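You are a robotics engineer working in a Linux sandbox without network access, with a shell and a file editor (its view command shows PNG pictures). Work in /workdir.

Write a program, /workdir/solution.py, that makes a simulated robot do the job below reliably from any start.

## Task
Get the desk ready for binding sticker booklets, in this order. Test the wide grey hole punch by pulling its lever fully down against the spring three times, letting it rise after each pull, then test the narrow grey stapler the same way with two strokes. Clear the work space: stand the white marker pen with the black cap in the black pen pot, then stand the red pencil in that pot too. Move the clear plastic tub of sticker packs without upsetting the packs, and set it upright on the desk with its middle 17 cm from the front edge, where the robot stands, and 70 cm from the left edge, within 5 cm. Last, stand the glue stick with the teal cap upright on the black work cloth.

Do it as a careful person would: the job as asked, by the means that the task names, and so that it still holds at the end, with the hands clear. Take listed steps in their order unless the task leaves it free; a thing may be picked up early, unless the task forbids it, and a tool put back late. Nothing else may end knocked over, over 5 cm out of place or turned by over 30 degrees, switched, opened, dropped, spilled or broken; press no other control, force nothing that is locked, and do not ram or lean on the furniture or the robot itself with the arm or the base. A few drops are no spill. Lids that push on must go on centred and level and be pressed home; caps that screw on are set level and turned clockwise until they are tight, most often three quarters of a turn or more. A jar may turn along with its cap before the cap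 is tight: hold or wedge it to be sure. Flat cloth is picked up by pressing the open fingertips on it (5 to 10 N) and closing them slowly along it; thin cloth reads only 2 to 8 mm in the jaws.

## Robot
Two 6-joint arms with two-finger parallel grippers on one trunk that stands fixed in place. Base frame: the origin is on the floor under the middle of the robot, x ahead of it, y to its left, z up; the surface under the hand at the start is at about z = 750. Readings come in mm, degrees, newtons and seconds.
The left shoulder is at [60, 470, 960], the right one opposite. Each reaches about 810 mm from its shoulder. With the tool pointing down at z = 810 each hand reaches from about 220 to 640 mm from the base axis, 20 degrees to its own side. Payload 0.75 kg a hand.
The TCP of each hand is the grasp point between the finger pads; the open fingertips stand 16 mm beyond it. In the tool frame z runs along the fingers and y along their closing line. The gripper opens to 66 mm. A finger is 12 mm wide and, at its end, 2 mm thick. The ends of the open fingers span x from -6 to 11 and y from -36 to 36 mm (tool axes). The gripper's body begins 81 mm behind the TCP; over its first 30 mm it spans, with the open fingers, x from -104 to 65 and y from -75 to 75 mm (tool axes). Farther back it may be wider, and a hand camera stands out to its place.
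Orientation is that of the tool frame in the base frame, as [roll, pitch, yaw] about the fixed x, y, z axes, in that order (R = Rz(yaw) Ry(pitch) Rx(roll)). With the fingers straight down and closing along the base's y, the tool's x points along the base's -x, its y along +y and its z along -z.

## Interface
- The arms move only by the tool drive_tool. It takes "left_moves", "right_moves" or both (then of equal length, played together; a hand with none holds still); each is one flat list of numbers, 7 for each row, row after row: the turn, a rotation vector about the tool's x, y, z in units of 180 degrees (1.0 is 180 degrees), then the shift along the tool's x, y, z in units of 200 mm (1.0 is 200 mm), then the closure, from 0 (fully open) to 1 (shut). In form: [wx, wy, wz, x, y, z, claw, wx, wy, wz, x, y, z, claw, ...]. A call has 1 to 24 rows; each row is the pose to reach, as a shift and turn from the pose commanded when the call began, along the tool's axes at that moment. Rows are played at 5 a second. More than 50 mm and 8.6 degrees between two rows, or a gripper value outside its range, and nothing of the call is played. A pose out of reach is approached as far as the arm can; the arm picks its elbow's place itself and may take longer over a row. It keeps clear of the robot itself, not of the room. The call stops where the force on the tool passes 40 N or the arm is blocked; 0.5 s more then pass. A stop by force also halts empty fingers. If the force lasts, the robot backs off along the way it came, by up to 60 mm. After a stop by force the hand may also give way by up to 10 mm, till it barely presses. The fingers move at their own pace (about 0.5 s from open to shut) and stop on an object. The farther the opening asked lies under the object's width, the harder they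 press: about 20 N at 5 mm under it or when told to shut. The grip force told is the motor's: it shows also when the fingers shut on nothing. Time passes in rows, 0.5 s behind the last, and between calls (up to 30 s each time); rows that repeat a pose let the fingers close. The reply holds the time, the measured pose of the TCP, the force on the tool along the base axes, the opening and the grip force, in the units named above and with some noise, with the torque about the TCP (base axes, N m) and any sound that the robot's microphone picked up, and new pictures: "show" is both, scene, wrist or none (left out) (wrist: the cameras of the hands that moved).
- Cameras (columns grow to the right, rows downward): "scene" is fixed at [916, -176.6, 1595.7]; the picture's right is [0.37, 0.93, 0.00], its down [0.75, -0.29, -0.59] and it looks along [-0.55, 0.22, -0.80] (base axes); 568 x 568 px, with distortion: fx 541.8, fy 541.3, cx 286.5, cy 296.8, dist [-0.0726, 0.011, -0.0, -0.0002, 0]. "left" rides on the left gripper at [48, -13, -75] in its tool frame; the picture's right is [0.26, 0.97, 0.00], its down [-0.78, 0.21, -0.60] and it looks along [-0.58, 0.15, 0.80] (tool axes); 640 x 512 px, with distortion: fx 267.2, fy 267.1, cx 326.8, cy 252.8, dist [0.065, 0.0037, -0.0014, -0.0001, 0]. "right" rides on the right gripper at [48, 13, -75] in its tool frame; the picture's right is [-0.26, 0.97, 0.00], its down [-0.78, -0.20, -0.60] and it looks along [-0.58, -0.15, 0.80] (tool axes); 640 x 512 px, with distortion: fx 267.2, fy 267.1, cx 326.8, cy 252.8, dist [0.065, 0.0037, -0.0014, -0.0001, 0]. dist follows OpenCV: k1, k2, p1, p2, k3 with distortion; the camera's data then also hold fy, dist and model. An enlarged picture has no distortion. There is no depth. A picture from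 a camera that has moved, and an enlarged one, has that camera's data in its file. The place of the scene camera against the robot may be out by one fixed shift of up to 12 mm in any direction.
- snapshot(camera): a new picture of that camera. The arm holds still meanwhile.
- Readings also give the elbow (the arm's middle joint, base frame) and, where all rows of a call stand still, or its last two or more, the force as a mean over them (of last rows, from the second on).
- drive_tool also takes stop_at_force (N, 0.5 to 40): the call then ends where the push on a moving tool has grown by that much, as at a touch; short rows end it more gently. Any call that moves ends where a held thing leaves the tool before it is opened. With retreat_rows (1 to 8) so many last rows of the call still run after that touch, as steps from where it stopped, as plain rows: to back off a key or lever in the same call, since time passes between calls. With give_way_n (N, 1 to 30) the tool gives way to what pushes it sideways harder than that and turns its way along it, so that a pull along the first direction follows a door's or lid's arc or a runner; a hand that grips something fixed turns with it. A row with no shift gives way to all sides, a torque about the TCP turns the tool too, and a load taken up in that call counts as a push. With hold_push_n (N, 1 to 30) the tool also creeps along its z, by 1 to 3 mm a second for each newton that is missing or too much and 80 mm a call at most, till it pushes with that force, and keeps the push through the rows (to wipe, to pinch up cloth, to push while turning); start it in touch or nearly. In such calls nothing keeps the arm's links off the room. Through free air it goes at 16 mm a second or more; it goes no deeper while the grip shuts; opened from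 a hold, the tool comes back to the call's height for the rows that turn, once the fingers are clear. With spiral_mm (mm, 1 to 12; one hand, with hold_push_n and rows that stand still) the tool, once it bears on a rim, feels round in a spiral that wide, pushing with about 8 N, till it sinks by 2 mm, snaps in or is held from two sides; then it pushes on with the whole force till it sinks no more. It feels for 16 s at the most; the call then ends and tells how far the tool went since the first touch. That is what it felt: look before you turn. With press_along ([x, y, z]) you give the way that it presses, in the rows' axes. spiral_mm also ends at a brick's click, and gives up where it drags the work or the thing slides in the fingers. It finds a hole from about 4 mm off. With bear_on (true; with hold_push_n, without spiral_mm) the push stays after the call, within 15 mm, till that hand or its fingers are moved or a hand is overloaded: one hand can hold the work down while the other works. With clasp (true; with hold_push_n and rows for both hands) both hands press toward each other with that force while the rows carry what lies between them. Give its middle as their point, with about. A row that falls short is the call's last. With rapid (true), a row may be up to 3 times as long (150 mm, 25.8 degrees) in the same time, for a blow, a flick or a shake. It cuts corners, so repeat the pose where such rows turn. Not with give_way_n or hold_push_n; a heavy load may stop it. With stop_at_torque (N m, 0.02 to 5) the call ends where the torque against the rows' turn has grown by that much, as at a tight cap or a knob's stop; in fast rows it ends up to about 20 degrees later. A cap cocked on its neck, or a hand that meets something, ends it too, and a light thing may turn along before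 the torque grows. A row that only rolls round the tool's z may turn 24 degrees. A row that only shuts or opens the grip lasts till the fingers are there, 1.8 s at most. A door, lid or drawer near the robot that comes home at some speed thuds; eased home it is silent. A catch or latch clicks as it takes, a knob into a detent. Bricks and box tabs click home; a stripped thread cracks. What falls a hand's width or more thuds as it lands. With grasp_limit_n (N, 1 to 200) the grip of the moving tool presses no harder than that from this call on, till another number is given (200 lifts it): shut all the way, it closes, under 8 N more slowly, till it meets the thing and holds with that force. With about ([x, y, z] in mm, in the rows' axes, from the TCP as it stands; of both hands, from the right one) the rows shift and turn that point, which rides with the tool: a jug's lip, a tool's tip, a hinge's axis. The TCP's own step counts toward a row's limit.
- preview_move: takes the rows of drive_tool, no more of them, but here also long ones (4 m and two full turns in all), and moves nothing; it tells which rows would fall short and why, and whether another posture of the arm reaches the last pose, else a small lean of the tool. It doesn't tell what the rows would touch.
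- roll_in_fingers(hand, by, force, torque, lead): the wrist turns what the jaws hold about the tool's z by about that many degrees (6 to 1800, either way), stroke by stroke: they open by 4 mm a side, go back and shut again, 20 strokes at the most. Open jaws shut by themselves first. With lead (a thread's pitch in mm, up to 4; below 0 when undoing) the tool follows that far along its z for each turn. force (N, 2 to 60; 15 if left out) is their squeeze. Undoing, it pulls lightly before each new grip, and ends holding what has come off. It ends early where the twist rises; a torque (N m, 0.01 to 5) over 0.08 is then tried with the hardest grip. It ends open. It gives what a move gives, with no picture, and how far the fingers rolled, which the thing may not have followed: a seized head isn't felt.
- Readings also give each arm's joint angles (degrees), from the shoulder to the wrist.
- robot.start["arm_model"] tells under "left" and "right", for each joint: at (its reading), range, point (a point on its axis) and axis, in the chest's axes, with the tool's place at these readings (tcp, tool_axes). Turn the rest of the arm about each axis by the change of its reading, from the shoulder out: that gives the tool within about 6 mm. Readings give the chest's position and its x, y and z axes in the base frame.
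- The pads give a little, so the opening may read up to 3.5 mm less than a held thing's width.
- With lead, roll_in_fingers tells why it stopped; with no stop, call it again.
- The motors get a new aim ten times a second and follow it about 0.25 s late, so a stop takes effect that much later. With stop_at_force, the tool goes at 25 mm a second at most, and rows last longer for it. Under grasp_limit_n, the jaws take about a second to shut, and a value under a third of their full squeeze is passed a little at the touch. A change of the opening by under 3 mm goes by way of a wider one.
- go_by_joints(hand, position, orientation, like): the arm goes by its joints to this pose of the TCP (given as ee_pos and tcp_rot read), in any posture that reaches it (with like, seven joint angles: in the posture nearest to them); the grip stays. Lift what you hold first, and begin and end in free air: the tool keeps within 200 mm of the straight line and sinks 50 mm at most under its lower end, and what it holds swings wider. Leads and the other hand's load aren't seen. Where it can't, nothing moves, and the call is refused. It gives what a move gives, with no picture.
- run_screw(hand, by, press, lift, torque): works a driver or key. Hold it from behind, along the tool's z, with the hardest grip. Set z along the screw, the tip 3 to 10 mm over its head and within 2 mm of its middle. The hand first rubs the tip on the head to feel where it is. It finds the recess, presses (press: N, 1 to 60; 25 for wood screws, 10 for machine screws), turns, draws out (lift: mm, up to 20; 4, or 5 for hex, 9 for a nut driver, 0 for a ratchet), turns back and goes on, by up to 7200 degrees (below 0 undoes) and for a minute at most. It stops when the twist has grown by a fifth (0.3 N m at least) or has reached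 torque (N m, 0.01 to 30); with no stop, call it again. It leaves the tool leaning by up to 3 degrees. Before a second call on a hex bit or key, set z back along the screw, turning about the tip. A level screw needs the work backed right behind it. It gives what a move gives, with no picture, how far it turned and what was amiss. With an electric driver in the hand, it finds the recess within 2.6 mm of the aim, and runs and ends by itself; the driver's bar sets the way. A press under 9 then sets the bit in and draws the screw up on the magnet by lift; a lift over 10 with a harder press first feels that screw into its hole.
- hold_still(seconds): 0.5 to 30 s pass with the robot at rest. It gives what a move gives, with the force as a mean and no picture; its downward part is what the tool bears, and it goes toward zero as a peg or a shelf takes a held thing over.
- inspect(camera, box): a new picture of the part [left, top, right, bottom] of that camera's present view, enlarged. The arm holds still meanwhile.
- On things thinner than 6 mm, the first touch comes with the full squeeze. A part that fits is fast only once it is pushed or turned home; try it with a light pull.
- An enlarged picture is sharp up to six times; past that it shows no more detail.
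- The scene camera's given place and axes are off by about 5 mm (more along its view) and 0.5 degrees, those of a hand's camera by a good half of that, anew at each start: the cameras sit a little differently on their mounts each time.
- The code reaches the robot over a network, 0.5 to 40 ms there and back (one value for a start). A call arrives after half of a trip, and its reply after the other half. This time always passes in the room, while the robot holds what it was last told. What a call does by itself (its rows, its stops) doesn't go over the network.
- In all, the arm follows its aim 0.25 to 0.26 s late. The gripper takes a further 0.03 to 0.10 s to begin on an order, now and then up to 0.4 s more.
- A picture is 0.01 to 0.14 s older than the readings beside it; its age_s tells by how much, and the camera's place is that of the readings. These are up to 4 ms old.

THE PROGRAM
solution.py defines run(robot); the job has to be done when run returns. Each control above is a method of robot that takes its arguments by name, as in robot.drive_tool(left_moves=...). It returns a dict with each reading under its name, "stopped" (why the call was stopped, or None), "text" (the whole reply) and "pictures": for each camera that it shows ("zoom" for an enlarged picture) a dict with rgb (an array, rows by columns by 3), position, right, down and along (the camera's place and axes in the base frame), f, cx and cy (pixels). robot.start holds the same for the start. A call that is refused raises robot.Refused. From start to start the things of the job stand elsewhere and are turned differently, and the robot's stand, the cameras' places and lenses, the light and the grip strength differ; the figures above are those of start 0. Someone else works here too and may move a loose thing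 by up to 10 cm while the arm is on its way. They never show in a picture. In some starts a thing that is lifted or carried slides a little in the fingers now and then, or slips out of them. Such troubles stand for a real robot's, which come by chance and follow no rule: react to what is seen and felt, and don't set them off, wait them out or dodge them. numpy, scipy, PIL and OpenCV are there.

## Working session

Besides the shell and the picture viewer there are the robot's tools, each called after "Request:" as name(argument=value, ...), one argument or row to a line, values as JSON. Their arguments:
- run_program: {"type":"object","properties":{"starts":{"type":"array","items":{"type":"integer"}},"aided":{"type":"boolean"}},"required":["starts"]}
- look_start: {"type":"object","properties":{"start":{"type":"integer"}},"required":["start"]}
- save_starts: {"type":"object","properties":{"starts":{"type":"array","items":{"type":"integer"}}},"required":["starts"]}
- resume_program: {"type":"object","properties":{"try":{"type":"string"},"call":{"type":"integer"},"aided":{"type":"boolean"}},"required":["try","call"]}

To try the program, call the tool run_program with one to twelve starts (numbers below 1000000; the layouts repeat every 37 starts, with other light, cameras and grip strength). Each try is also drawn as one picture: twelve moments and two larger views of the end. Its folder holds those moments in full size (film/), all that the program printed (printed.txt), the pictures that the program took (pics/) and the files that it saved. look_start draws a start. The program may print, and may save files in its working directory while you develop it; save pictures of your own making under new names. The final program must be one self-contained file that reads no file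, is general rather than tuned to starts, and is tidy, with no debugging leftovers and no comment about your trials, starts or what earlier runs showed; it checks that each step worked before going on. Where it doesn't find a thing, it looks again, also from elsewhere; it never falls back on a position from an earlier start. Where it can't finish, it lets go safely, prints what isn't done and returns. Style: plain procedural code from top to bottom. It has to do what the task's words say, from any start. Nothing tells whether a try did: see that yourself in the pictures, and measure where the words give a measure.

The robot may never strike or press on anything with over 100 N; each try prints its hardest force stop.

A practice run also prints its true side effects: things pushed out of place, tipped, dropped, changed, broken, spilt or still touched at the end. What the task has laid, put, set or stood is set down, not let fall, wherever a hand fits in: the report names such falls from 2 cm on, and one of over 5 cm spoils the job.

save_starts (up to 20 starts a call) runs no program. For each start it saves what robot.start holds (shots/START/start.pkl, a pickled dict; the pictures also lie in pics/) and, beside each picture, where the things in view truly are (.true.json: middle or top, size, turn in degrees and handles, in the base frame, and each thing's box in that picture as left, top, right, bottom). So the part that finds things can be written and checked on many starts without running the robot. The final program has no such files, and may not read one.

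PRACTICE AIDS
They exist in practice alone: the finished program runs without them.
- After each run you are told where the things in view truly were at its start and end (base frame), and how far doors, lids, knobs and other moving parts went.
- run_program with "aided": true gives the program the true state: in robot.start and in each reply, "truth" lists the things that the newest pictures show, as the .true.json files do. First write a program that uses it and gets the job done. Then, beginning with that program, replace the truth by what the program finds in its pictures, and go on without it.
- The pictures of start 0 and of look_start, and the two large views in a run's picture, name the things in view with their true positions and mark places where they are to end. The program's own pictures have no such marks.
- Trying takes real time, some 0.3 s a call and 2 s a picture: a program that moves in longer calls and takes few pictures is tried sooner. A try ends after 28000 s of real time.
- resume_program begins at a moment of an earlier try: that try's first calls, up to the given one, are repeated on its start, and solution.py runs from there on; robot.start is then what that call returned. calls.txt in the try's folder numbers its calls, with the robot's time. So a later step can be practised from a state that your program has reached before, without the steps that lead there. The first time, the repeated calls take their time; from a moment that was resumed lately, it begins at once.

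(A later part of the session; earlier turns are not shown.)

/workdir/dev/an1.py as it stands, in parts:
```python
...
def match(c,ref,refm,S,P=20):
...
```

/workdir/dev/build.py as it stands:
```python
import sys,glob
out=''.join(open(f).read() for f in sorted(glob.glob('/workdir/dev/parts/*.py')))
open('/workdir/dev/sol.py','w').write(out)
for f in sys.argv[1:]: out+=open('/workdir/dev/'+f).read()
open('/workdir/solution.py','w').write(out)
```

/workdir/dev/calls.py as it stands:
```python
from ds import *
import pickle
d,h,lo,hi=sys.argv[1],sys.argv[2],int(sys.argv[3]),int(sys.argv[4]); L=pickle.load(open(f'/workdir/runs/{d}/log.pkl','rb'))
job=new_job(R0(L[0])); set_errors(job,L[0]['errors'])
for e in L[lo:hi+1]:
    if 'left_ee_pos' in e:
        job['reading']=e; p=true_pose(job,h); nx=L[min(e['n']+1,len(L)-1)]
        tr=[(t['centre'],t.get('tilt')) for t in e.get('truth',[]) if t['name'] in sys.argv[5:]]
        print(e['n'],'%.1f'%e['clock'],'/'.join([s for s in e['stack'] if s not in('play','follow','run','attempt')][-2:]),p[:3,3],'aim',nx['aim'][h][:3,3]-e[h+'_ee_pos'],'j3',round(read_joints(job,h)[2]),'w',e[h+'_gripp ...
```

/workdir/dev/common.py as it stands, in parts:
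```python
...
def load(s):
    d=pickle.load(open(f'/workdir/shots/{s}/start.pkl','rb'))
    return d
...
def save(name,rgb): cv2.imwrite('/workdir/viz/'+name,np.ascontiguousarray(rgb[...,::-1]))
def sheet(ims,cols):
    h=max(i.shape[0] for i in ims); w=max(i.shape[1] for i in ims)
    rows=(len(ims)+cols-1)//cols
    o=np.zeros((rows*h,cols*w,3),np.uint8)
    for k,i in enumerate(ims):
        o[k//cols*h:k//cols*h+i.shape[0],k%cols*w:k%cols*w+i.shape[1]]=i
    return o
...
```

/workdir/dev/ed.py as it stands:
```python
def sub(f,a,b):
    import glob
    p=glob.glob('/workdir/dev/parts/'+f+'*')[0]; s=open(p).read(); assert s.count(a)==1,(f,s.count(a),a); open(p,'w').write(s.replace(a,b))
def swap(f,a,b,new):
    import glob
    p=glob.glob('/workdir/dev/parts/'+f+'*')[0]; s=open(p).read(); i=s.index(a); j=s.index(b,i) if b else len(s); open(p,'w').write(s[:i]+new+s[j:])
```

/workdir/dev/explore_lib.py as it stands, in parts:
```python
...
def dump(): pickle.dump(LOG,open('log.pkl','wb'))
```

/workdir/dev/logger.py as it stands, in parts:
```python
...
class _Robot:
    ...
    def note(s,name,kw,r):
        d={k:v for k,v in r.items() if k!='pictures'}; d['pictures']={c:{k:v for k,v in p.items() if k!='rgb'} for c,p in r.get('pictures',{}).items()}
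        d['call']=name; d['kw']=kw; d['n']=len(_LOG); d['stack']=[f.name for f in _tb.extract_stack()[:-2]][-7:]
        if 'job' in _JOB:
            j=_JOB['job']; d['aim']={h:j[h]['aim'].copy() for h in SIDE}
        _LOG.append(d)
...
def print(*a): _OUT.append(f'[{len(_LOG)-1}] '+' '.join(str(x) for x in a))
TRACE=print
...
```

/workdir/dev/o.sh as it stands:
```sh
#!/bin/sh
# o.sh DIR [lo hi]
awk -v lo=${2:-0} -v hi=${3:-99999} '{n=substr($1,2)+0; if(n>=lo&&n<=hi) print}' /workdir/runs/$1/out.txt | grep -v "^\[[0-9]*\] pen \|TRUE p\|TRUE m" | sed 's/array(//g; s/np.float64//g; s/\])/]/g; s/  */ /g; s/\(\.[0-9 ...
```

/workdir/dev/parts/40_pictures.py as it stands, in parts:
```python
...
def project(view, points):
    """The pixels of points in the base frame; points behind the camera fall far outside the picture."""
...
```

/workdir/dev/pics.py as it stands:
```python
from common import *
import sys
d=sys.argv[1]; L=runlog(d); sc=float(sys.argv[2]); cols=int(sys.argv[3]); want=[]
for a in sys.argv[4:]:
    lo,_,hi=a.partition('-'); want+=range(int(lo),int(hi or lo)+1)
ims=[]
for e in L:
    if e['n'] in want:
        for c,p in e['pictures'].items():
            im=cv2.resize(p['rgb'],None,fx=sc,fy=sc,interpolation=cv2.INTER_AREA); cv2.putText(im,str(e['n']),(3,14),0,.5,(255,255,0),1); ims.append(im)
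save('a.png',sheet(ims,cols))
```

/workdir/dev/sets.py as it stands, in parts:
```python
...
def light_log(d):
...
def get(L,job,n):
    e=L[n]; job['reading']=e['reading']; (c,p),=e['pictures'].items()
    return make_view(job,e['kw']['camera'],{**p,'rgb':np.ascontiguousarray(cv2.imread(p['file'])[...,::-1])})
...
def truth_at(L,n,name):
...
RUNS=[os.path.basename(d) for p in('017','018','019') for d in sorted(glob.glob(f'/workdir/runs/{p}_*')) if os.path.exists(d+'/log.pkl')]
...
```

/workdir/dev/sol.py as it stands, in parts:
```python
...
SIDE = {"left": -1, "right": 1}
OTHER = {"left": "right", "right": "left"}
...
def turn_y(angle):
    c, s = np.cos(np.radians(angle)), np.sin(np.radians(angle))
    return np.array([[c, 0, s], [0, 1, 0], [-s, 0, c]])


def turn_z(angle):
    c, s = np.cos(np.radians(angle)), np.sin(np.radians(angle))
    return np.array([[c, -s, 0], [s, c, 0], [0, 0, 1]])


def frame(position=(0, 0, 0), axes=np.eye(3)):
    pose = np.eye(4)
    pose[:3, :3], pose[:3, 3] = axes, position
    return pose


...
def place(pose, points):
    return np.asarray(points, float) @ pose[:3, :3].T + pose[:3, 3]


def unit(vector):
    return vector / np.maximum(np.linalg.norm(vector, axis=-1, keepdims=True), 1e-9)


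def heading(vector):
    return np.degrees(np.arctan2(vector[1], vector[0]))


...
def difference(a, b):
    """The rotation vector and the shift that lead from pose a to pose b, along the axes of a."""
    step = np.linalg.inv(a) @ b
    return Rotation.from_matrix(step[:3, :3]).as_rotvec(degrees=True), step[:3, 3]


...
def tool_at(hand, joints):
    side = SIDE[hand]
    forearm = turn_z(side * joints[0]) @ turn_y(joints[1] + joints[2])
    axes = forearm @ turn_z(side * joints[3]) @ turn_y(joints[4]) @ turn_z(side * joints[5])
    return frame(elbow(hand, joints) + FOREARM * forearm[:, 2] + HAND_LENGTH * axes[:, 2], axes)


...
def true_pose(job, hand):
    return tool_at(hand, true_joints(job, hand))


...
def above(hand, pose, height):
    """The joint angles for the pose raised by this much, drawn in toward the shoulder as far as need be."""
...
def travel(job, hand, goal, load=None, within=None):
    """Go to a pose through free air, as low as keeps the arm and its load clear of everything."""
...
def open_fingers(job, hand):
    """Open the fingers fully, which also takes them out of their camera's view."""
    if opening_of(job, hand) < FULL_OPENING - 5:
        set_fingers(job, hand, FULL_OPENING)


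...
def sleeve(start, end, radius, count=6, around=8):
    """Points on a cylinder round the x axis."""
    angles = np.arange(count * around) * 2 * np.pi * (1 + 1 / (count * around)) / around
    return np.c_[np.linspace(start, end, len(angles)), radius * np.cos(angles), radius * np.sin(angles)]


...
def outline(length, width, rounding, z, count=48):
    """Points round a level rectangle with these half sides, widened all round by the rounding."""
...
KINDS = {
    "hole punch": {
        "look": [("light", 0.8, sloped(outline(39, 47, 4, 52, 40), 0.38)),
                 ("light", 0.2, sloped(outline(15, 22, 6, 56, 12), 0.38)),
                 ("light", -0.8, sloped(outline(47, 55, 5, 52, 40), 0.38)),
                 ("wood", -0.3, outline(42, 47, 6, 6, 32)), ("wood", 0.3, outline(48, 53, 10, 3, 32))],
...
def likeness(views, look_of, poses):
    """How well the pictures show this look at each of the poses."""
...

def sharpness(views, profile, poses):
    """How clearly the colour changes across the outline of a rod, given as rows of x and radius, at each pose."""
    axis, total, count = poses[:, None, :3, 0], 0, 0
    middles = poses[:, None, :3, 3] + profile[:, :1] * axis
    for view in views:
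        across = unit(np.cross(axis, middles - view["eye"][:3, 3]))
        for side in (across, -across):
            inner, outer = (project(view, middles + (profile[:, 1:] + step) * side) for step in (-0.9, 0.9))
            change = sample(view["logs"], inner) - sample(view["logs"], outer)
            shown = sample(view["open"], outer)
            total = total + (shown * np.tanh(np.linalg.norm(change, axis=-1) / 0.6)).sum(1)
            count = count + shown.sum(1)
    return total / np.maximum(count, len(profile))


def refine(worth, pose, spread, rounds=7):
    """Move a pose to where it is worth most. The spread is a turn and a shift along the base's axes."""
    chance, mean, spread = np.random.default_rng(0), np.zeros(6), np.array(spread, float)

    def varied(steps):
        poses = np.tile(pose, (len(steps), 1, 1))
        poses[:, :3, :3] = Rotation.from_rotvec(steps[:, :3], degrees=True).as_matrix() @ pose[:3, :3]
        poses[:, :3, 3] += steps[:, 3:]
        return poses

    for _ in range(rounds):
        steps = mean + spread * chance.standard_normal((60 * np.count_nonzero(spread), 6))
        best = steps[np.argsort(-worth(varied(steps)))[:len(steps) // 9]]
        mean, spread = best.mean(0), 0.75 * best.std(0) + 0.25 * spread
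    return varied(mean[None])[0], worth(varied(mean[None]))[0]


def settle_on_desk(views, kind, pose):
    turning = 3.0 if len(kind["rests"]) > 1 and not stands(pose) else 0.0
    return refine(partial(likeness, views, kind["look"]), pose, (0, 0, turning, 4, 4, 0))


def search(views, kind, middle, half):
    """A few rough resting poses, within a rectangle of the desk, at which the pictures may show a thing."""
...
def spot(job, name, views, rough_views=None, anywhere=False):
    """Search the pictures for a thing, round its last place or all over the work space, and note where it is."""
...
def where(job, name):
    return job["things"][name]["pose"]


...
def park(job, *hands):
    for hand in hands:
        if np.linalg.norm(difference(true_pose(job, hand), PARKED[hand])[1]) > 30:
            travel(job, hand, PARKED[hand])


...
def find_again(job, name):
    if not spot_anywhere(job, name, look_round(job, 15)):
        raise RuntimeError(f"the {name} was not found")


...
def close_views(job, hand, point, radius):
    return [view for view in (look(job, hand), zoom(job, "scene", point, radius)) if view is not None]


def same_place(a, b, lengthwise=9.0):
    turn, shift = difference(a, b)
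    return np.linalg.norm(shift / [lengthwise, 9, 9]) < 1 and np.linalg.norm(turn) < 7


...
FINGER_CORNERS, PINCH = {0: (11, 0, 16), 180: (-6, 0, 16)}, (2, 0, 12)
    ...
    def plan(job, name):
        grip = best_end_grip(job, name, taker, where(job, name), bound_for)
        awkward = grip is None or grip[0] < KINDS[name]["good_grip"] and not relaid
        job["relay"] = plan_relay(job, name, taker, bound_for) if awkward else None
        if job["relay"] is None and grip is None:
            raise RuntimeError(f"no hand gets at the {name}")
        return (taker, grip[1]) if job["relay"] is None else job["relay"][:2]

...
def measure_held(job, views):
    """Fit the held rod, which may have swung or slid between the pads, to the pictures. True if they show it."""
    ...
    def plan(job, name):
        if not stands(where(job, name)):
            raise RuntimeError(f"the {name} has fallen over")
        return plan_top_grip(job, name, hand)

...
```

```bash
cd /workdir/dev; cat > e2.py <<'E'
from ed import sub,swap
sub('50','''        "look": [("light", 1.0, sleeve(-70, 56, 9, 5) @ turn_y(-6).T + [0, 0, 47]),
                 ("light", -0.6, sleeve(-70, 56, 24, 5) @ turn_y(-6).T + [0, 0, 47]),
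                 ("light", -0.2, np.r_[sleeve(-92, -80, 8, 1), sleeve(66, 78, 8, 1)] @ turn_y(-6).T + [0, 0, 47]),
                 ("wood", -0.3, outline(66, 10, 6, 5, 32)), ("wood", 0.3, outline(70, 14, 12, 3, 32))],''',
'''        "look": [("light", 1.0, place(STAPLER_ARM, sleeve(-67, 59, 9, 5))),
                 ("light", -0.6, place(STAPLER_ARM, sleeve(-67, 59, 24, 5))),
                 ("light", -0.2, place(STAPLER_ARM, np.r_[sleeve(-87, -76, 6, 1), sleeve(69, 79, 6, 1)])),
                 ("dark", -0.33, STAPLER_ANVIL), ("dark", 0.33, STAPLER_ANVIL * [-1, 1, 1]),
                 ("wood", -0.3, outline(66, 10, 6, 5, 32)), ("wood", 0.3, outline(70, 14, 12, 3, 32))],''')
sub('50','''# A look is a list''','''STAPLER_ARM, STAPLER_ANVIL = frame((0, 0, 47), turn_y(-6)), outline(13, 6, 3, 10, 20) + [50, 0, 0]
# A look is a list''')
sub('50','''        return fit - 0.08 * (np.linalg.norm(shift) > 12) - 0.12 * (np.linalg.norm(turn) > 100 and "length" in kind)
''','''        reversed_ = np.linalg.norm(turn) > 100 and kind is not KINDS["tub"]
        return fit - 0.08 * (np.linalg.norm(shift) > 12) - 0.12 * reversed_
'''.replace('reversed_','flipped'))
swap('55','def same_place','def room_at','''def same_place(a, b, slack=1.0):
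    turn, shift = difference(a, b)
    return np.linalg.norm(shift) < 9 * slack and np.linalg.norm(turn) < 7 * slack


def approach(job, name, plan, height):
    """Hover over a thing and look, until it lies where it was expected. Gives the hand and its pose at the thing.

    A thing that does not show from there is sought on a round, and counts as seen if that finds it in the same place.
    """
    confirmed = False
    for slack in (1, 1, 1.3, 1.6, 2, 2.5):
        before = where(job, name)
        hand, pose = plan(job, name)
        park(job, OTHER[hand])
        open_fingers(job, hand)
        travel(job, hand, tool_at(hand, above(hand, pose, height)))
        if not spot(job, name, close_views(job, hand, before[:3, 3], 170)) and not confirmed:
            find_again(job, name)
            confirmed = same_place(before, where(job, name), 1.5)
        elif same_place(before, where(job, name), slack):
            return hand, where(job, name) @ np.linalg.inv(before) @ pose
    raise RuntimeError(f"the {name} does not stay in its place")


def last_look(job, name, hand):
    """Make sure, just before a thing is touched, that it does not show clearly better somewhere else.

    The hand now hides a part of it, which leaves its place along its length less sure.
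    """
    before = where(job, name)
    views = close_views(job, hand, before[:3, 3], 170)
    spot(job, name, views)
    old_fit, new_fit = likeness(views, KINDS[name]["look"], np.array([before, where(job, name)]))
    turn, shift = difference(before, where(job, name))
    TRACE("last look", name, turn, shift, round(float(old_fit), 2), round(float(new_fit), 2))
    if new_fit > old_fit + 0.15 and (np.linalg.norm(shift / [18, 9, 9]) > 1 or np.linalg.norm(turn) > 7):
        raise RuntimeError(f"the {name} has been moved")
    note(job, name, before)


''')
E
python3 e2.py; python3 build.py logger.py; grep -n "held\|Trouble" ../runs/019_start23/out.txt | cut -c1-170 | head -20; cat t30.py; python3 pics.py 019_start23 0.9 2 161 162
```

```text
45:[125] Trouble: the left arm was stopped on its way.
66:[162] held False [2.3] [3.6] (array([ 0. , -0.2,  0.3]), array([-0.8, -1. ,  0.3])) tip [598.  253.3 940.6] axis [ 0.1 -0.1]
67:[162] Trouble: the held rod is not to be seen.
90:[210] held False [2.1] [3.8] (array([ 0. , -0.6, -0.8]), array([1.3, 0.2, 0.5])) tip [596.4 251.6 944.4] axis [1.6 0.4]
91:[210] Trouble: the held rod is not to be seen.
114:[261] held False [1.9] [4.5] (array([-0. ,  4.4,  0.6]), array([ 6.8, -1.4,  4.5])) tip [604.9 244.5 950.2] axis [-3.   3.5]
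115:[261] Trouble: the held rod is not to be seen.
138:[311] held False [2.1] [3.7] (array([-0. ,  0.2,  0.2]), array([ 1.9, -0.7,  0.5])) tip [598.3 248.9 946.1] axis [-0.3  0.5]
139:[311] Trouble: the held rod is not to be seen.
162:[358] held False [2.1] [3.7] (array([-0. , -0.4,  0.3]), array([ 0.1, -0.6,  0.6])) tip [599.7 252.2 944.8] axis [-0.1 -0.7]
163:[358] Trouble: the held rod is not to be seen.
from ds import *
import pickle,copy,glob
old={}; exec(open('sol018.py').read(),old); old['TRACE']=lambda *a:None
rng=np.random.default_rng(int(sys.argv[1])); res={'old':[],'new':[]}
for f in sorted(glob.glob('held_018*.pkl')):
  C=pickle.load(open(f,'rb'))
  for k,c in enumerate(C):
    job=c['job']; views=c['views']
    if held_pose(job)[2,3]<985: continue
    for v in views: v['colours']=colour_maps(job,v)
    h0=job['grip']['held'].copy(); measure_held(job,views); ref=job['grip']['held'].copy()
    for t in range(4):
        sw=rng.uniform(-30,30)*(t>0); sl=rng.uniform(-15,15)*(t>1)
        h=frame(PINCH)@frame(axes=turn_y(sw))@frame(-np.array(PINCH))@h0@frame((sl,0,0))
        for nm,fn in(('old',old['measure_held']),('new',measure_held)):
            job['grip']['held']=h.copy(); ok=fn(job,views); got=job['grip']['held']
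            e=np.linalg.norm(got[:3,3]-ref[:3,3])+angle_between(got[:3,0],ref[:3,0]); res[nm].append((ok,e))
            if not ok or e>4: print(nm,c['d'],c['n'],job['grip']['name'],round(sw),round(sl),ok,round(e,1))
for nm,r in res.items(): r=np.array(r,float); print(nm,len(r),'unseen',(r[:,0]==0).sum(),'bad',((r[:,0]==1)&(r[:,1]>4)).sum())
```

View /workdir/viz/a.png

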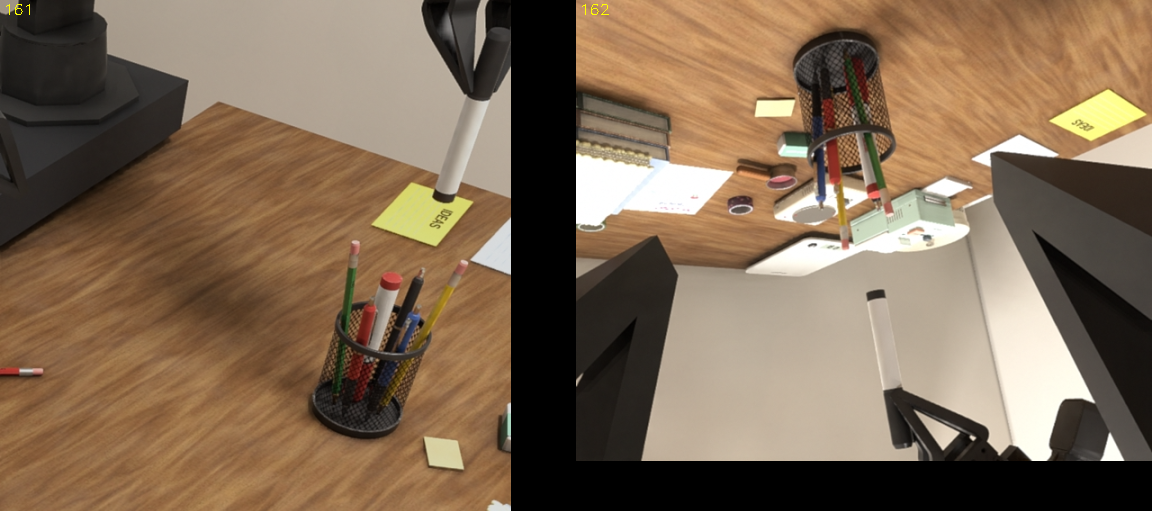

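```bash
cd /workdir/dev; cat > t44.py <<'E'
from sets import *
import re
np.set_printoptions(precision=2)
rng=np.random.default_rng(0); R=[]
got=[]
def TRACE(*a):
    if a[0]=='held': got.append((float(a[2][0])/10,float(a[3][0])/10,np.linalg.norm(a[4][0]),np.linalg.norm(a[4][1])))
for d in [r for r in RUNS if r[:3] in sys.argv[1:]]:
    L,job=light_log(d); name=None; k=0
    for l in open(f'/workdir/runs/{d}/out.txt'):
        m=re.match(r'\[(\d+)\] take (marker|pencil)',l)
        if m: name=m[2]
        m=re.match(r'\[(\d+)\] held .*tip \[(.*?)\] axis \[(.*?)\]',l)
        if not m: continue
        n=int(m[1]); tip=np.array(m[2].split(),float); ax=np.array(m[3].split(),float)/57.3
        if tip[2]<925: continue
        V=[get(L,job,i) for i in(n-1,n) if L[i]['call']=='inspect']
        hand=[h for h in SIDE if h!=V[-1]['camera']][0]; kind=KINDS[name]; tool=true_pose(job,hand); lk=kind.get('held_look',kind['look'])
        C=[]
        for s in(1,-1):
            x=np.r_[ax,s*np.sqrt(1-ax@ax)]; y=unit(np.cross(x,np.cross(tool[:3,1],x))); C.append(frame(tip+s*x*kind['length']/2,np.c_[x,y,np.cross(x,y)]))
        rod=C[int(np.argmax(likeness(V,lk,np.array(C))))]; h0=np.linalg.inv(tool)@rod
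        job['held_end'][name]=1; row=[]
        for sw in(0,rng.uniform(-25,25),65,-65):
            job['grip']={'name':name,'hand':hand,'held':frame(PINCH)@frame(axes=turn_y(sw))@frame(-np.array(PINCH))@h0}
            measure_held(job,V); row.append(got[-1])
        R.append((d,n,name,row)); print(d,n,name,*[np.array(r) for r in row],flush=True)
pickle.dump(R,open('held_%s.pkl'%sys.argv[1],'wb'))
E
(python3 t44.py 019 > h1.txt &) ; python3 t44.py 018 017 > h2.txt; sleep 5; python3 - <<'E'
import pickle,numpy as np
np.set_printoptions(precision=2,suppress=True,linewidth=200)
R=pickle.load(open('held_019.pkl','rb'))+pickle.load(open('held_018.pkl','rb'))
for nm in('marker','pencil'):
    a=np.array([r[3] for r in R if r[2]==nm]); print(nm,a.shape)
    for k,t in enumerate(('true','swung','far+','far-')): print(t,'like',np.percentile(a[:,k,0],[0,10,50,90,100]),'sharp',np.percentile(a[:,k,1],[0,10,50,90,100]),'turn',np.percentile(a[:,k,2],[0,10,50,100]))
    f=a[:,2:].reshape(-1,4); print(f[np.argsort(-f[:,0]-f[:,1])[:10]])
E
```

```text
Traceback (most recent call last):
  File "/workdir/dev/t44.py", line 26, in <module>
    measure_held(job,V); row.append(got[-1])
                                    ~~~^^^^
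IndexError: list index out of range
Traceback (most recent call last):
  File "/workdir/dev/t44.py", line 26, in <module>
    measure_held(job,V); row.append(got[-1])
                                    ~~~^^^^
IndexError: list index out of range
Traceback (most recent call last):
  File "<stdin>", line 3, in <module>
FileNotFoundError: [Errno 2] No such file or directory: 'held_019.pkl'
```

```bash
cd /workdir/dev; sed -i 's/^for d in \[r for r in RUNS if r\[:3\] in sys.argv/import ds; ds.TRACE=TRACE\n&/' t44.py; (python3 t44.py 019 > h1.txt &) ; python3 t44.py 018 > h2.txt; sleep 15; cat > t45.py <<'E'
import pickle,numpy as np
np.set_printoptions(precision=2,suppress=True,linewidth=200)
R=pickle.load(open('held_019.pkl','rb'))+pickle.load(open('held_018.pkl','rb'))
for nm in('marker','pencil'):
    a=np.array([r[3] for r in R if r[2]==nm]); print(nm,a.shape)
    for k,t in enumerate(('true','swung','far+','far-')): print(t,'like',np.percentile(a[:,k,0],[0,10,50,90,100]),'sharp',np.percentile(a[:,k,1],[0,10,50,90,100]),'turn',np.percentile(a[:,k,2],[0,10,50,100]))
    f=a[:,2:].reshape(-1,4); print(f[np.argsort(-f[:,0]-f[:,1])[:10]])
E
python3 t45.py
```

```text
Traceback (most recent call last):
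  File "/workdir/dev/t45.py", line 3, in <module>
    R=pickle.load(open('held_019.pkl','rb'))+pickle.load(open('held_018.pkl','rb'))
                  ~~~~^^^^^^^^^^^^^^^^^^^^^
FileNotFoundError: [Errno 2] No such file or directory: 'held_019.pkl'
```

```bash
cd /workdir/dev; while pgrep -f t44.py >/dev/null; do sleep 3; done; python3 t45.py
```

```text
marker (21, 4, 4)
true like [0.16 0.2  0.47 0.57 0.64] sharp [0.36 0.5  0.69 0.74 0.75] turn [ 0.03  0.09  0.16 26.3 ]
swung like [0.18 0.2  0.47 0.57 0.64] sharp [0.36 0.49 0.69 0.74 0.75] turn [ 2.12  7.91 20.6  39.26]
far+ like [0.03 0.1  0.23 0.39 0.55] sharp [0.06 0.08 0.15 0.42 0.67] turn [ 0.34  0.83 15.7  41.5 ]
far- like [0.02 0.13 0.26 0.35 0.47] sharp [0.09 0.17 0.29 0.59 0.79] turn [ 0.89 10.58 33.75 41.54]
[[ 0.55  0.67 36.2  36.23]
 [ 0.23  0.65 39.45 34.73]
 [ 0.27  0.59 41.   23.24]
 [ 0.42  0.42 40.7  42.27]
 [ 0.02  0.79 41.54 41.9 ]
 [ 0.19  0.58 34.36 30.84]
 [ 0.35  0.4   8.47  6.96]
 [ 0.34  0.38 41.5  39.72]
 [ 0.26  0.42 26.12 17.83]
 [ 0.47  0.2  10.58 16.38]]
pencil (15, 4, 4)
true like [0.71 0.83 0.89 0.92 0.95] sharp [0.76 0.79 0.87 0.94 0.95] turn [0.02 0.03 0.11 0.37]
swung like [0.71 0.83 0.9  0.92 0.95] sharp [0.76 0.79 0.87 0.94 0.95] turn [ 2.19  3.48 15.6  18.25]
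far+ like [0.06 0.08 0.15 0.5  0.52] sharp [0.09 0.14 0.19 0.43 0.45] turn [ 1.12 27.97 39.09 41.99]
far- like [0.03 0.04 0.14 0.33 0.39] sharp [0.11 0.13 0.3  0.51 0.59] turn [ 1.37  2.45 32.94 39.78]
[[ 0.52  0.45 40.7  45.44]
 [ 0.5   0.44 39.09 46.02]
 [ 0.49  0.43 41.18 46.24]
 [ 0.33  0.42 37.12 42.88]
 [ 0.32  0.42 38.89 45.07]
 [ 0.39  0.3  38.78 47.69]
 [ 0.35  0.28 41.99 47.09]
 [ 0.04  0.59 32.94 35.27]
 [ 0.06  0.56 39.78 42.13]
 [ 0.31  0.29 22.85 28.91]]
```

```bash
cd /workdir/dev; cat h1.txt h2.txt | grep marker | cut -c1-150
```

```text
019_start23 162 marker [0.24 0.36 0.12 0.09] [0.24 0.36 6.9  6.85] [ 0.23  0.09  3.03 10.86] [ 0.21  0.24 32.16 31.85]
019_start23 210 marker [ 0.16  0.5   0.25 25.09] [ 0.2   0.49 11.68 24.7 ] [ 0.24  0.08  2.9  13.29] [ 0.25  0.28 34.92 35.39]
019_start23 261 marker [ 0.18  0.57  0.2  20.09] [ 0.18  0.57 22.75 26.74] [0.14 0.1  2.12 2.24] [ 0.25  0.32 39.92 37.13]
019_start23 311 marker [ 0.2   0.52  0.21 26.92] [ 0.2   0.52 23.95 33.05] [ 0.24  0.09  3.95 13.1 ] [ 0.27  0.3  38.12 43.01]
019_start23 358 marker [ 0.2   0.43  0.13 10.55] [ 0.2   0.43 15.77 17.16] [ 0.22  0.09  1.5  12.4 ] [ 0.26  0.29 33.75 34.  ]
019_start24 121 marker [0.53 0.75 0.16 0.25] [ 0.53  0.75 20.6  21.39] [ 0.26  0.15 15.7  17.77] [ 0.23  0.65 39.45 34.73]
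019_start26 151 marker [0.53 0.66 0.27 0.78] [ 0.53  0.66 11.6  11.19] [ 0.13  0.14 39.8  41.42] [ 0.35  0.12 12.71 12.91]
019_start27 121 marker [0.39 0.7  0.12 0.33] [ 0.39  0.7  21.6  21.05] [ 0.21  0.41 39.76 39.33] [ 0.18  0.36 30.91 29.23]
019_start29 116 marker [0.5  0.68 0.09 0.07] [ 0.5   0.68 24.86 26.36] [0.23 0.13 0.34 2.44] [ 0.11  0.2  35.74 38.79]
019_start33 123 marker [0.42 0.75 0.32 0.91] [ 0.42  0.75 22.6  15.7 ] [ 0.26  0.42 26.12 17.83] [ 0.27  0.59 41.   23.24]
019_start33 148 marker [0.54 0.72 0.23 1.68] [ 0.54  0.72 11.32  8.19] [ 0.03  0.15 23.16 16.01] [ 0.34  0.17 21.29 29.51]
019_start36 119 marker [0.53 0.66 0.12 0.17] [0.53 0.66 2.12 1.93] [ 0.13  0.16 41.36 39.34] [ 0.26  0.3  27.55 37.83]
018_start11 137 marker [0.61 0.73 1.11 1.66] [0.61 0.73 7.91 8.15] [ 0.39  0.25 41.4  45.15] [ 0.43  0.17 19.21 22.57]
018_start15 160 marker [ 0.54  0.58 26.3  24.75] [ 0.46  0.5  39.26 35.49] [ 0.55  0.67 36.2  36.23] [ 0.19  0.58 34.36 30.84]
018_start15 200 marker [0.55 0.69 0.62 0.76] [ 0.55  0.69 24.76 23.89] [ 0.42  0.42 40.7  42.27] [0.35 0.4  8.47 6.96]
018_start16 127 marker [0.64 0.74 0.07 0.14] [ 0.64  0.74 20.55 20.99] [0.36 0.21 0.48 3.11] [ 0.47  0.2  10.58 16.38]
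018_start17 118 marker [0.57 0.7  0.03 0.12] [ 0.57  0.7  11.49 11.64] [ 0.37  0.18 32.5  38.68] [ 0.3   0.23 38.36 37.57]
018_start18 132 marker [0.47 0.7  0.09 0.27] [ 0.47  0.7  21.71 20.68] [ 0.1   0.08  3.9  10.93] [ 0.13  0.31 37.48 34.5 ]
018_start19 122 marker [0.47 0.63 0.3  0.24] [ 0.47  0.63 24.55 23.69] [ 0.34  0.38 41.5  39.72] [ 0.31  0.26 33.37 27.96]
018_start20 123 marker [0.46 0.69 0.09 0.21] [ 0.46  0.69 23.39 25.18] [0.18 0.06 2.19 2.6 ] [0.15 0.09 0.89 2.  ]
018_start21 144 marker [0.41 0.73 0.11 0.11] [ 0.41  0.73 16.17 15.71] [ 0.1   0.1   0.83 10.23] [ 0.02  0.79 41.54 41.9 ]
```

```bash
cd /workdir/dev; cat > t44.py <<'E'
from sets import *
import re,ds
np.set_printoptions(precision=2)
rng=np.random.default_rng(0); R=[]
got=[]
def TRACE(*a):
    if a[0]=='held': got.append((float(a[2][0])/10,float(a[3][0])/10,np.linalg.norm(a[4][0]),np.linalg.norm(a[4][1])))
ds.TRACE=TRACE
src=open('sol.py').read(); i=src.index('def sharpness'); sh=src[i:src.index('def refine')]
old=KINDS['marker']['held_look']
new=[("dark",0.45,sleeve(-65,-20,6,4)),("dark",-0.2,sleeve(-65,-20,14,4)),("dark",0.3,sleeve(62,66,6,2)),("dark",-0.1,sleeve(60,68,14,2)),
     ("dark",-0.2,np.r_[sleeve(-80,-72,5,1),sleeve(72,80,5,1)]),("dark",-0.2,np.r_[sleeve(-13,-5,5,2),sleeve(48,56,5,2)]),("wood",-0.4,sleeve(-15,58,5)),("light",0.2,sleeve(-15,58,5))]
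VAR={'old':(old,0.6),'new.6':(new,0.6),'new.35':(new,0.35)}
for d in RUNS[int(sys.argv[1])::2]:
    L,job=light_log(d); name=None; k=0
    for l in open(f'/workdir/runs/{d}/out.txt'):
        m=re.match(r'\[(\d+)\] take (marker|pencil)',l)
        if m: name=m[2]
        m=re.match(r'\[(\d+)\] held .*tip \[(.*?)\] axis \[(.*?)\]',l)
        if not m or name!='marker': continue
        n=int(m[1]); tip=np.array(m[2].split(),float); ax=np.array(m[3].split(),float)/57.3
        if tip[2]<925 or (d,n)==('018_start15',160): continue
        V=[get(L,job,i) for i in(n-1,n) if L[i]['call']=='inspect']
        hand=[h for h in SIDE if h!=V[-1]['camera']][0]; kind=KINDS[name]; tool=true_pose(job,hand)
        C=[]
        for s in(1,-1):
            x=np.r_[ax,s*np.sqrt(1-ax@ax)]; y=unit(np.cross(x,np.cross(tool[:3,1],x))); C.append(frame(tip+s*x*kind['length']/2,np.c_[x,y,np.cross(x,y)]))
        capfree=likeness(V,[('dark',1,sleeve(-60,-25,5))],C[0][None])[0]>0.6
        rod=C[0 if capfree else 1]; h0=np.linalg.inv(tool)@rod
        job['held_end'][name]=1; tests=[(0,0),(rng.uniform(-25,25),rng.uniform(-12,12)),(65,0),(-65,0)]
        for vn,(lk,sc) in VAR.items():
            kind['held_look']=lk; exec(sh.replace('/ 0.6','/ %f'%sc),ds.__dict__); row=[]
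            for sw,sl in tests:
                job['grip']={'name':name,'hand':hand,'held':frame(PINCH)@frame(axes=turn_y(sw))@frame(-np.array(PINCH))@h0@frame((sl,0,0))}
                measure_held(job,V); row.append(got[-1]+(np.linalg.norm((job['grip']['held']-h0)[:3,3]),))
            R.append((d,n,vn,row,capfree)); print(d,n,vn,capfree,*[np.array(r) for r in row],flush=True)
pickle.dump(R,open('held_%s.pkl'%sys.argv[1],'wb'))
E
(python3 t44.py 0 > h1.txt &) ; python3 t44.py 1 > h2.txt; while pgrep -f t44.py >/dev/null; do sleep 3; done; cat > t45.py <<'E'
import pickle,numpy as np
np.set_printoptions(precision=2,suppress=True,linewidth=200)
R=pickle.load(open('held_0.pkl','rb'))+pickle.load(open('held_1.pkl','rb'))
for nm in('old','new.6','new.35'):
    a=np.array([r[3] for r in R if r[2]==nm]); print(nm,a.shape)
    for k,t in enumerate(('true','swung')): print(t,'like',np.percentile(a[:,k,0],[0,10,50]),'sharp',np.percentile(a[:,k,1],[0,10,50]),'err',np.sort(a[:,k,4])[-4:])
    f=a[:,2:].reshape(-1,5); f=f[f[:,2]<30]; print('false',f[np.argsort(-f[:,0]-f[:,1])[:5],:3].tolist().__repr__()[:0],f[np.argsort(-f[:,0]-f[:,1])[:5],:3].round(2).tolist())
E
python3 t45.py; grep start23 h1.txt h2.txt | cut -c1-130
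```

```text
old (28, 4, 5)
true like [0.12 0.36 0.53] sharp [0.22 0.5  0.69] err [21.17 28.44 28.66 29.23]
swung like [0.18 0.36 0.51] sharp [0.19 0.49 0.69] err [23.69 26.97 29.87 30.27]
false  [[0.29, 0.82, 28.19], [0.35, 0.4, 8.47], [0.26, 0.42, 26.12], [0.47, 0.2, 10.58], [0.43, 0.17, 19.21]]
new.6 (28, 4, 5)
true like [0.15 0.35 0.57] sharp [0.22 0.5  0.69] err [21.28 28.82 29.24 29.67]
swung like [0.15 0.38 0.53] sharp [0.19 0.5  0.68] err [25.47 26.37 27.87 30.23]
false  [[0.25, 0.82, 27.96], [0.36, 0.4, 8.59], [0.25, 0.42, 0.42], [0.4, 0.23, 0.68], [0.47, 0.12, 6.9]]
new.35 (28, 4, 5)
true like [0.13 0.35 0.57] sharp [0.38 0.65 0.81] err [21.7  28.84 29.06 30.13]
swung like [0.15 0.35 0.55] sharp [0.27 0.65 0.8 ] err [25.41 28.62 29.72 30.23]
false  [[0.25, 0.88, 28.05], [0.39, 0.45, 8.34], [0.26, 0.5, 0.35], [0.4, 0.28, 0.94], [0.26, 0.38, 3.01]]
h1.txt:019_start23 162 old False [ 0.56  0.51  0.23 29.23 29.23] [ 0.42  0.5  18.53 30.34 26.97] [ 0.39  0.05  0.99 23.88 61.37] [
h1.txt:019_start23 162 new.6 False [ 0.61  0.51  0.37 29.67 29.67] [ 0.49  0.51 18.51 31.09 27.87] [ 0.39  0.07  1.19 14.96 61.37]
h1.txt:019_start23 162 new.35 False [ 0.65  0.65  0.36 30.13 30.13] [ 0.56  0.65 18.5  31.72 28.62] [ 0.39  0.1   1.31 14.99 61.37
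h1.txt:019_start23 210 old False [ 0.53  0.46  2.1  28.47  0.  ] [ 0.48  0.19  2.5  25.02  9.64] [ 0.35  0.08  2.42 15.4  59.35] [
h1.txt:019_start23 210 new.6 False [0.26 0.41 2.71 8.81 0.  ] [ 0.49  0.19  2.28 24.51  9.64] [ 0.39  0.09  6.13 16.01 59.35] [ 0.
h1.txt:019_start23 210 new.35 False [0.26 0.54 2.78 8.67 8.67] [ 0.26  0.54  9.41 12.89  8.72] [ 0.35  0.1   2.56 12.57 59.35] [ 0
h1.txt:019_start23 261 old False [0.16 0.22 2.2  3.19 0.  ] [ 0.21  0.2  21.11 22.7  18.37] [ 0.37  0.12  7.85 23.14 58.34] [ 0.16
h1.txt:019_start23 261 new.6 False [0.16 0.22 2.18 3.16 0.  ] [ 0.31  0.19 20.73 24.01 18.37] [ 0.32  0.12  4.24 12.3  58.34] [ 0.
h1.txt:019_start23 261 new.35 False [0.13 0.38 8.51 7.9  0.  ] [ 0.3   0.27 20.58 23.69 18.37] [ 0.32  0.15  4.09 12.26 58.34] [ 0
h1.txt:019_start23 311 old False [ 0.54  0.5   1.24 28.66 28.66] [ 0.37  0.49  7.47 27.5  23.69] [ 0.32  0.1   1.26  3.27 59.28] [
h1.txt:019_start23 311 new.6 False [ 0.61  0.5   1.31 29.24 29.24] [ 0.45  0.5   7.35 30.01 26.37] [ 0.32  0.09  1.06  3.38 59.28]
h1.txt:019_start23 311 new.35 False [ 0.6   0.65  1.08 29.06 29.06] [ 0.39  0.65  7.44 29.06 25.41] [ 0.32  0.13  1.5   3.48 59.28
h1.txt:019_start23 358 old False [ 0.57  0.5   0.88 28.44 28.44] [ 0.62  0.5   6.38 27.24 29.87] [ 0.47  0.11  4.35 23.79 61.49] [
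h1.txt:019_start23 358 new.6 False [ 0.66  0.49  1.02 28.82 28.82] [ 0.44  0.51  6.16 22.65 25.47] [ 0.47  0.12  6.9  24.9  61.49]
h1.txt:019_start23 358 new.35 False [ 0.67  0.65  1.06 28.84 28.84] [ 0.69  0.64  6.26 27.11 29.72] [ 0.47  0.15  4.46 23.65 61.49
```

```bash
cd /workdir/dev; ./o.sh 019_start23 108 212 | grep -v "^.*pen \(yellow\|blue\|red\|green\|dark\)" | cut -c1-190; python3 calls.py 019_start23 left 120 128 "marker pen" | cut -c1-250;  python3 calls.py 019_start23 left 152 162 "marker pen" | cut -c1-250
```

```text
[111] fit ['marker'] [431.3 -16.3 759. ] 76 [0.62, 0.53, 0.53, 0.6]
[117] fit ['marker'] [431.9 -14.3 759. ] 76 [0.48, 0.53, 0.44, 0.53]
[117] last look marker ([ 0. , 0. , -0.1], [ 2.1, -0.1, 0. ])
[119] take marker ([-0.1, 0.4, 0.1], [ 1.3, 1. , -0.1]) 15.7 [-11.2, 7.0, 6.9]
[123] entry ((11.87), [7.5, 0. , 0. ], 19.0, -54) 648
[125] Trouble: the left arm was stopped on its way.
[125] 
[132] fit ['marker'] [455.3 61.4 759. ] 107 [0.73, 0.7, 0.69, 0.0]
[137] fit ['pen pot'] [589.1 245.6 750. ] 0 [0.93, 0.33, 0.49, 0.93]
[137] top red marker [ -9.7 11.7 138.7] [ -0.1 0.5 -57.3] 0.9
[144] fit ['marker'] [456.6 58.6 759. ] 103 [0.65, 0.64, 0.49, 0.49]
[151] fit ['marker'] [455.1 61.3 759. ] 108 [0.59, 0.47, 0.56, 0.47]
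[151] last look marker ([0. , 0. , 4.8], [2.9, 0.8, 0. ])
[153] take marker ([ 0. , 0. , -0.1], [-0.5, -1.5, 1.2]) 16.7 [-5.8, 4.0, 7.1]
[157] entry ((12.23), [9. , 1.5, 0. ], 19.0, -48) 648
[162] fit ['pen pot'] [589.3 246. 750. ] 0 [0.88, 0.28, 0.29, 0.88]
[162] held False [2.3] [3.6] ([ 0. , -0.2, 0.3], [-0.8, -1. , 0.3]) tip [598. 253.3 940.6] axis [ 0.1 -0.1]
[162] Trouble: the held rod is not to be seen.
[162] 
[173] down ([-0.1, -0.2, -0.6], [-0.2, 0.5, 0.8]) [3.7, -1.9, 5.9]
[173] TRUE sticker tub [639.0, -123.0, 783.0] yaw -135.0 tilt 0 [750.0, 816.0]
[173] TRUE glue stick [379.0, -403.0, 798.0] yaw -74.0 tilt 0 [750.0, 847.0]
[186] fit ['pen pot'] [588.9 245.8 750. ] 0 [0.91, 0.33, 0.77, 0.91]
[186] top red marker [ -9.4 11. 138.9] [ -0.3 2.2 -57.3] 0.93
[193] fit ['marker'] [455.1 54.6 759. ] 100 [0.66, 0.52, 0.62, 0.52]
[199] fit ['marker'] [454.8 56.7 759. ] 104 [0.57, 0.46, 0.4, 0.46]
[199] last look marker ([0. , 0. , 4.7], [ 2.1, -0. , 0. ])
[201] take marker ([-0. , -0.2, 0.1], [-1.5, -0.3, 0.3]) 17.0 [-8.5, 3.9, 6.6]
[205] entry ((9.27), [9. , 1.5, 0. ], 19.0, -48) 648
[210] fit ['pen pot'] [589. 246. 750.] 0 [0.89, 0.29, 0.29, 0.89]
[210] held False [2.1] [3.8] ([ 0. , -0.6, -0.8], [1.3, 0.2, 0.5]) tip [596.4 251.6 944.4] axis [1.6 0.4]
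[210] Trouble: the held rod is not to be seen.
[210] 
120 298.0 lift/move [448.4  48.5 804.6] aim [ 1.1 -0.1 14.5] j3 79 w 15.8 F [13.9, -9.0, -10.6]  ([434.0, -14.0, 795.0], 2)
121 302.8 watch_pot/travel [448.   48.7 805.7] aim [ 1.5 -0.2 13.4] j3 79 w 15.8 F [10.0, -6.5, -9.3]  ([433.0, -14.0, 796.0], 2)
122 307.3 watch_pot/travel [447.7  48.6 806.5] aim [ 1.8 -0.1 12.6] j3 79 w 15.8 F [10.0, -5.4, -7.9]  ([433.0, -14.0, 797.0], 2)
124 314.1 carry/travel [505.9  96.5 984.7] aim [ 1.7  1.8 19.4] j3 65 w 0.0 F [0.3, -1.8, -7.1]  ([448.0, 94.0, 760.0], 90) ([581.0, 258.0, 821.0], 90)
125 315.6 carry/travel [507.3  98.5 986.4] aim [0. 0. 0.] j3 64 w 0.0 F [1.4, 1.4, 1.6] stopped in row 1 (left hand): the held thing left the tool; the commanded p ([448.0, 94.0, 760.0], 90) ([581.0, 258.0, 821.0], 90)
126 317.9 release/set_fingers [508.1  97.7 985.8] aim [-0.8  0.8  0.6] j3 65 w 38.3 F [9.6, -3.6, 2.2]  ([448.0, 94.0, 760.0], 90) ([581.0, 258.0, 821.0], 90)
127 320.8 release/move [ 508.    97.1 1027.3] aim [-0.4  1.6 17.4] j3 58 w 38.3 F [1.6, -0.4, -6.8]  ([448.0, 94.0, 760.0], 90) ([581.0, 258.0, 821.0], 90)
128 327.0 park/travel [ 278.4  623.2 1042.8] aim [-1.3  0.7  9.1] j3 111 w 38.3 F [10.2, 6.6, 3.5]  ([448.0, 94.0, 760.0], 90)
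152 397.2 take/move [440.3 122.3 769.1] aim [-2.   2.7 -6.4] j3 110 w 38.2 F [-6.9, 4.8, 6.5]  ([448.0, 94.0, 760.0], 90) ([581.0, 258.0, 821.0], 90)
153 399.3 take/set_fingers [439.9 121.5 768.9] aim [-1.6  3.5 -6.2] j3 110 w 16.7 F [-5.8, 4.0, 7.1]  ([449.0, 93.0, 760.0], 90) ([581.0, 258.0, 821.0], 90)
154 402.0 lift/move [439.  122.6 803.5] aim [1.5 3.1 9.5] j3 111 w 16.7 F [10.1, -4.9, -11.5]  ([449.0, 94.0, 794.0], 89) ([581.0, 258.0, 821.0], 90)
155 406.7 watch_pot/travel [438.8 123.  804. ] aim [1.7 2.7 9. ] j3 111 w 16.7 F [7.1, -3.8, -10.1]  ([448.0, 95.0, 795.0], 89) ([581.0, 258.0, 821.0], 90)
156 411.5 watch_pot/travel [439.1 122.8 804.6] aim [1.4 2.9 8.4] j3 111 w 16.7 F [5.5, -3.8, -9.1]  ([448.0, 95.0, 796.0], 89) ([581.0, 258.0, 821.0], 90)
158 418.8 carry/travel [491.  118.2 987.3] aim [ 3.6  1.3 -3.6] j3 90 w 17.0 F [-15.5, 5.3, -1.0]  ([506.0, 94.0, 974.0], 44) ([581.0, 258.0, 821.0], 90)
159 423.9 carry/travel [ 554.5  201.2 1106.6] aim [ 4.5  0.7 -3.1] j3 57 w 17.0 F [-18.8, 6.4, -9.3]  ([567.0, 192.0, 1079.0], 71) ([581.0, 258.0, 821.0], 90)
160 428.6 carry/travel [ 590.6  260.3 1073.9] aim [-1.4  0.5 14.5] j3 63 w 16.9 F [22.6, -6.2, 7.5]  ([600.0, 255.0, 1042.0], 89) ([581.0, 258.0, 821.0], 90)
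```

```bash
cd /workdir/dev; cat > t46.py <<'E'
from sets import *
np.set_printoptions(precision=2)
L,job=light_log('019_start23'); k=KINDS['marker']; ims=[]
for ns in([132],[143,144],[150,151]):
    V=[get(L,job,n) for n in ns]
    for T in truth_at(L,ns[-1],'marker')+[frame((455.3,61.4,759),turn_z(107))]:
        p,f=settle_on_desk(V,k,T); print(ns,T[:3,3],heading(T[:2,0]),'->',p[:3,3],round(heading(p[:2,0])),round(f,2),np.array([likeness(V,[t],p[None])[0] for t in k['look']]))
    print([(q[:2,3],heading(q[:2,0])) for q in search(V,k,(455,61),(125,125))])
    for v in V:
        im=v['rgb'].copy()
        for q in project(v,place(p,[[-67,0,0],[-17,0,0],[67,0,0]])): cv2.circle(im,np.int32(q),3,(0,255,0),-1)
        ims.append(cv2.resize(im,None,fx=.8,fy=.8))
save('a.png',sheet(ims,3))
E
python3 t46.py
```

```text
[132] [433. -14. 759.] -104.0 -> [444.53 -14.79 759.  ] -112 0.13 [ 0.    0.    0.    0.15 -0.02]
[132] [433. -14. 759.] 76.0 -> [423.59 -15.49 759.  ] 81 0.0 [0. 0. 0. 0. 0.]
[132] [455.3  61.4 759. ] 107.0 -> [455.28  61.42 759.  ] 107 0.7 [ 0.7  -0.16 -0.    0.24 -0.08]
[(array([444.,  98.]), np.float64(-72.00000000000001)), (array([453.,  65.]), np.float64(108.0)), (array([438., 119.]), np.float64(-72.00000000000001))]
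[143, 144] [433. -14. 759.] -104.0 -> [445.42 -15.75 759.  ] -112 0.07 [ 0.    0.    0.    0.08 -0.01]
[143, 144] [433. -14. 759.] 76.0 -> [420.94 -16.5  759.  ] 81 0.0 [0. 0. 0. 0. 0.]
[143, 144] [455.3  61.4 759. ] 107.0 -> [456.62  58.6  759.  ] 104 0.49 [ 0.63 -0.15 -0.07  0.13 -0.04]
[(array([447.,  92.]), np.float64(-72.00000000000001)), (array([456.,  65.]), np.float64(108.0)), (array([438., 113.]), np.float64(-72.00000000000001))]
[150, 151] [433. -14. 759.] -104.0 -> [444.39 -14.68 759.  ] -113 0.06 [ 0.    0.    0.    0.07 -0.01]
[150, 151] [433. -14. 759.] 76.0 -> [423.23 -16.67 759.  ] 81 0.0 [0. 0. 0. 0. 0.]
[150, 151] [455.3  61.4 759. ] 107.0 -> [455.14  61.3  759.  ] 108 0.47 [ 0.55 -0.09 -0.08  0.15 -0.06]
[(array([444., 101.]), np.float64(-72.00000000000001)), (array([450.,  80.]), np.float64(-72.00000000000001)), (array([456.,  59.]), np.float64(108.0))]
```

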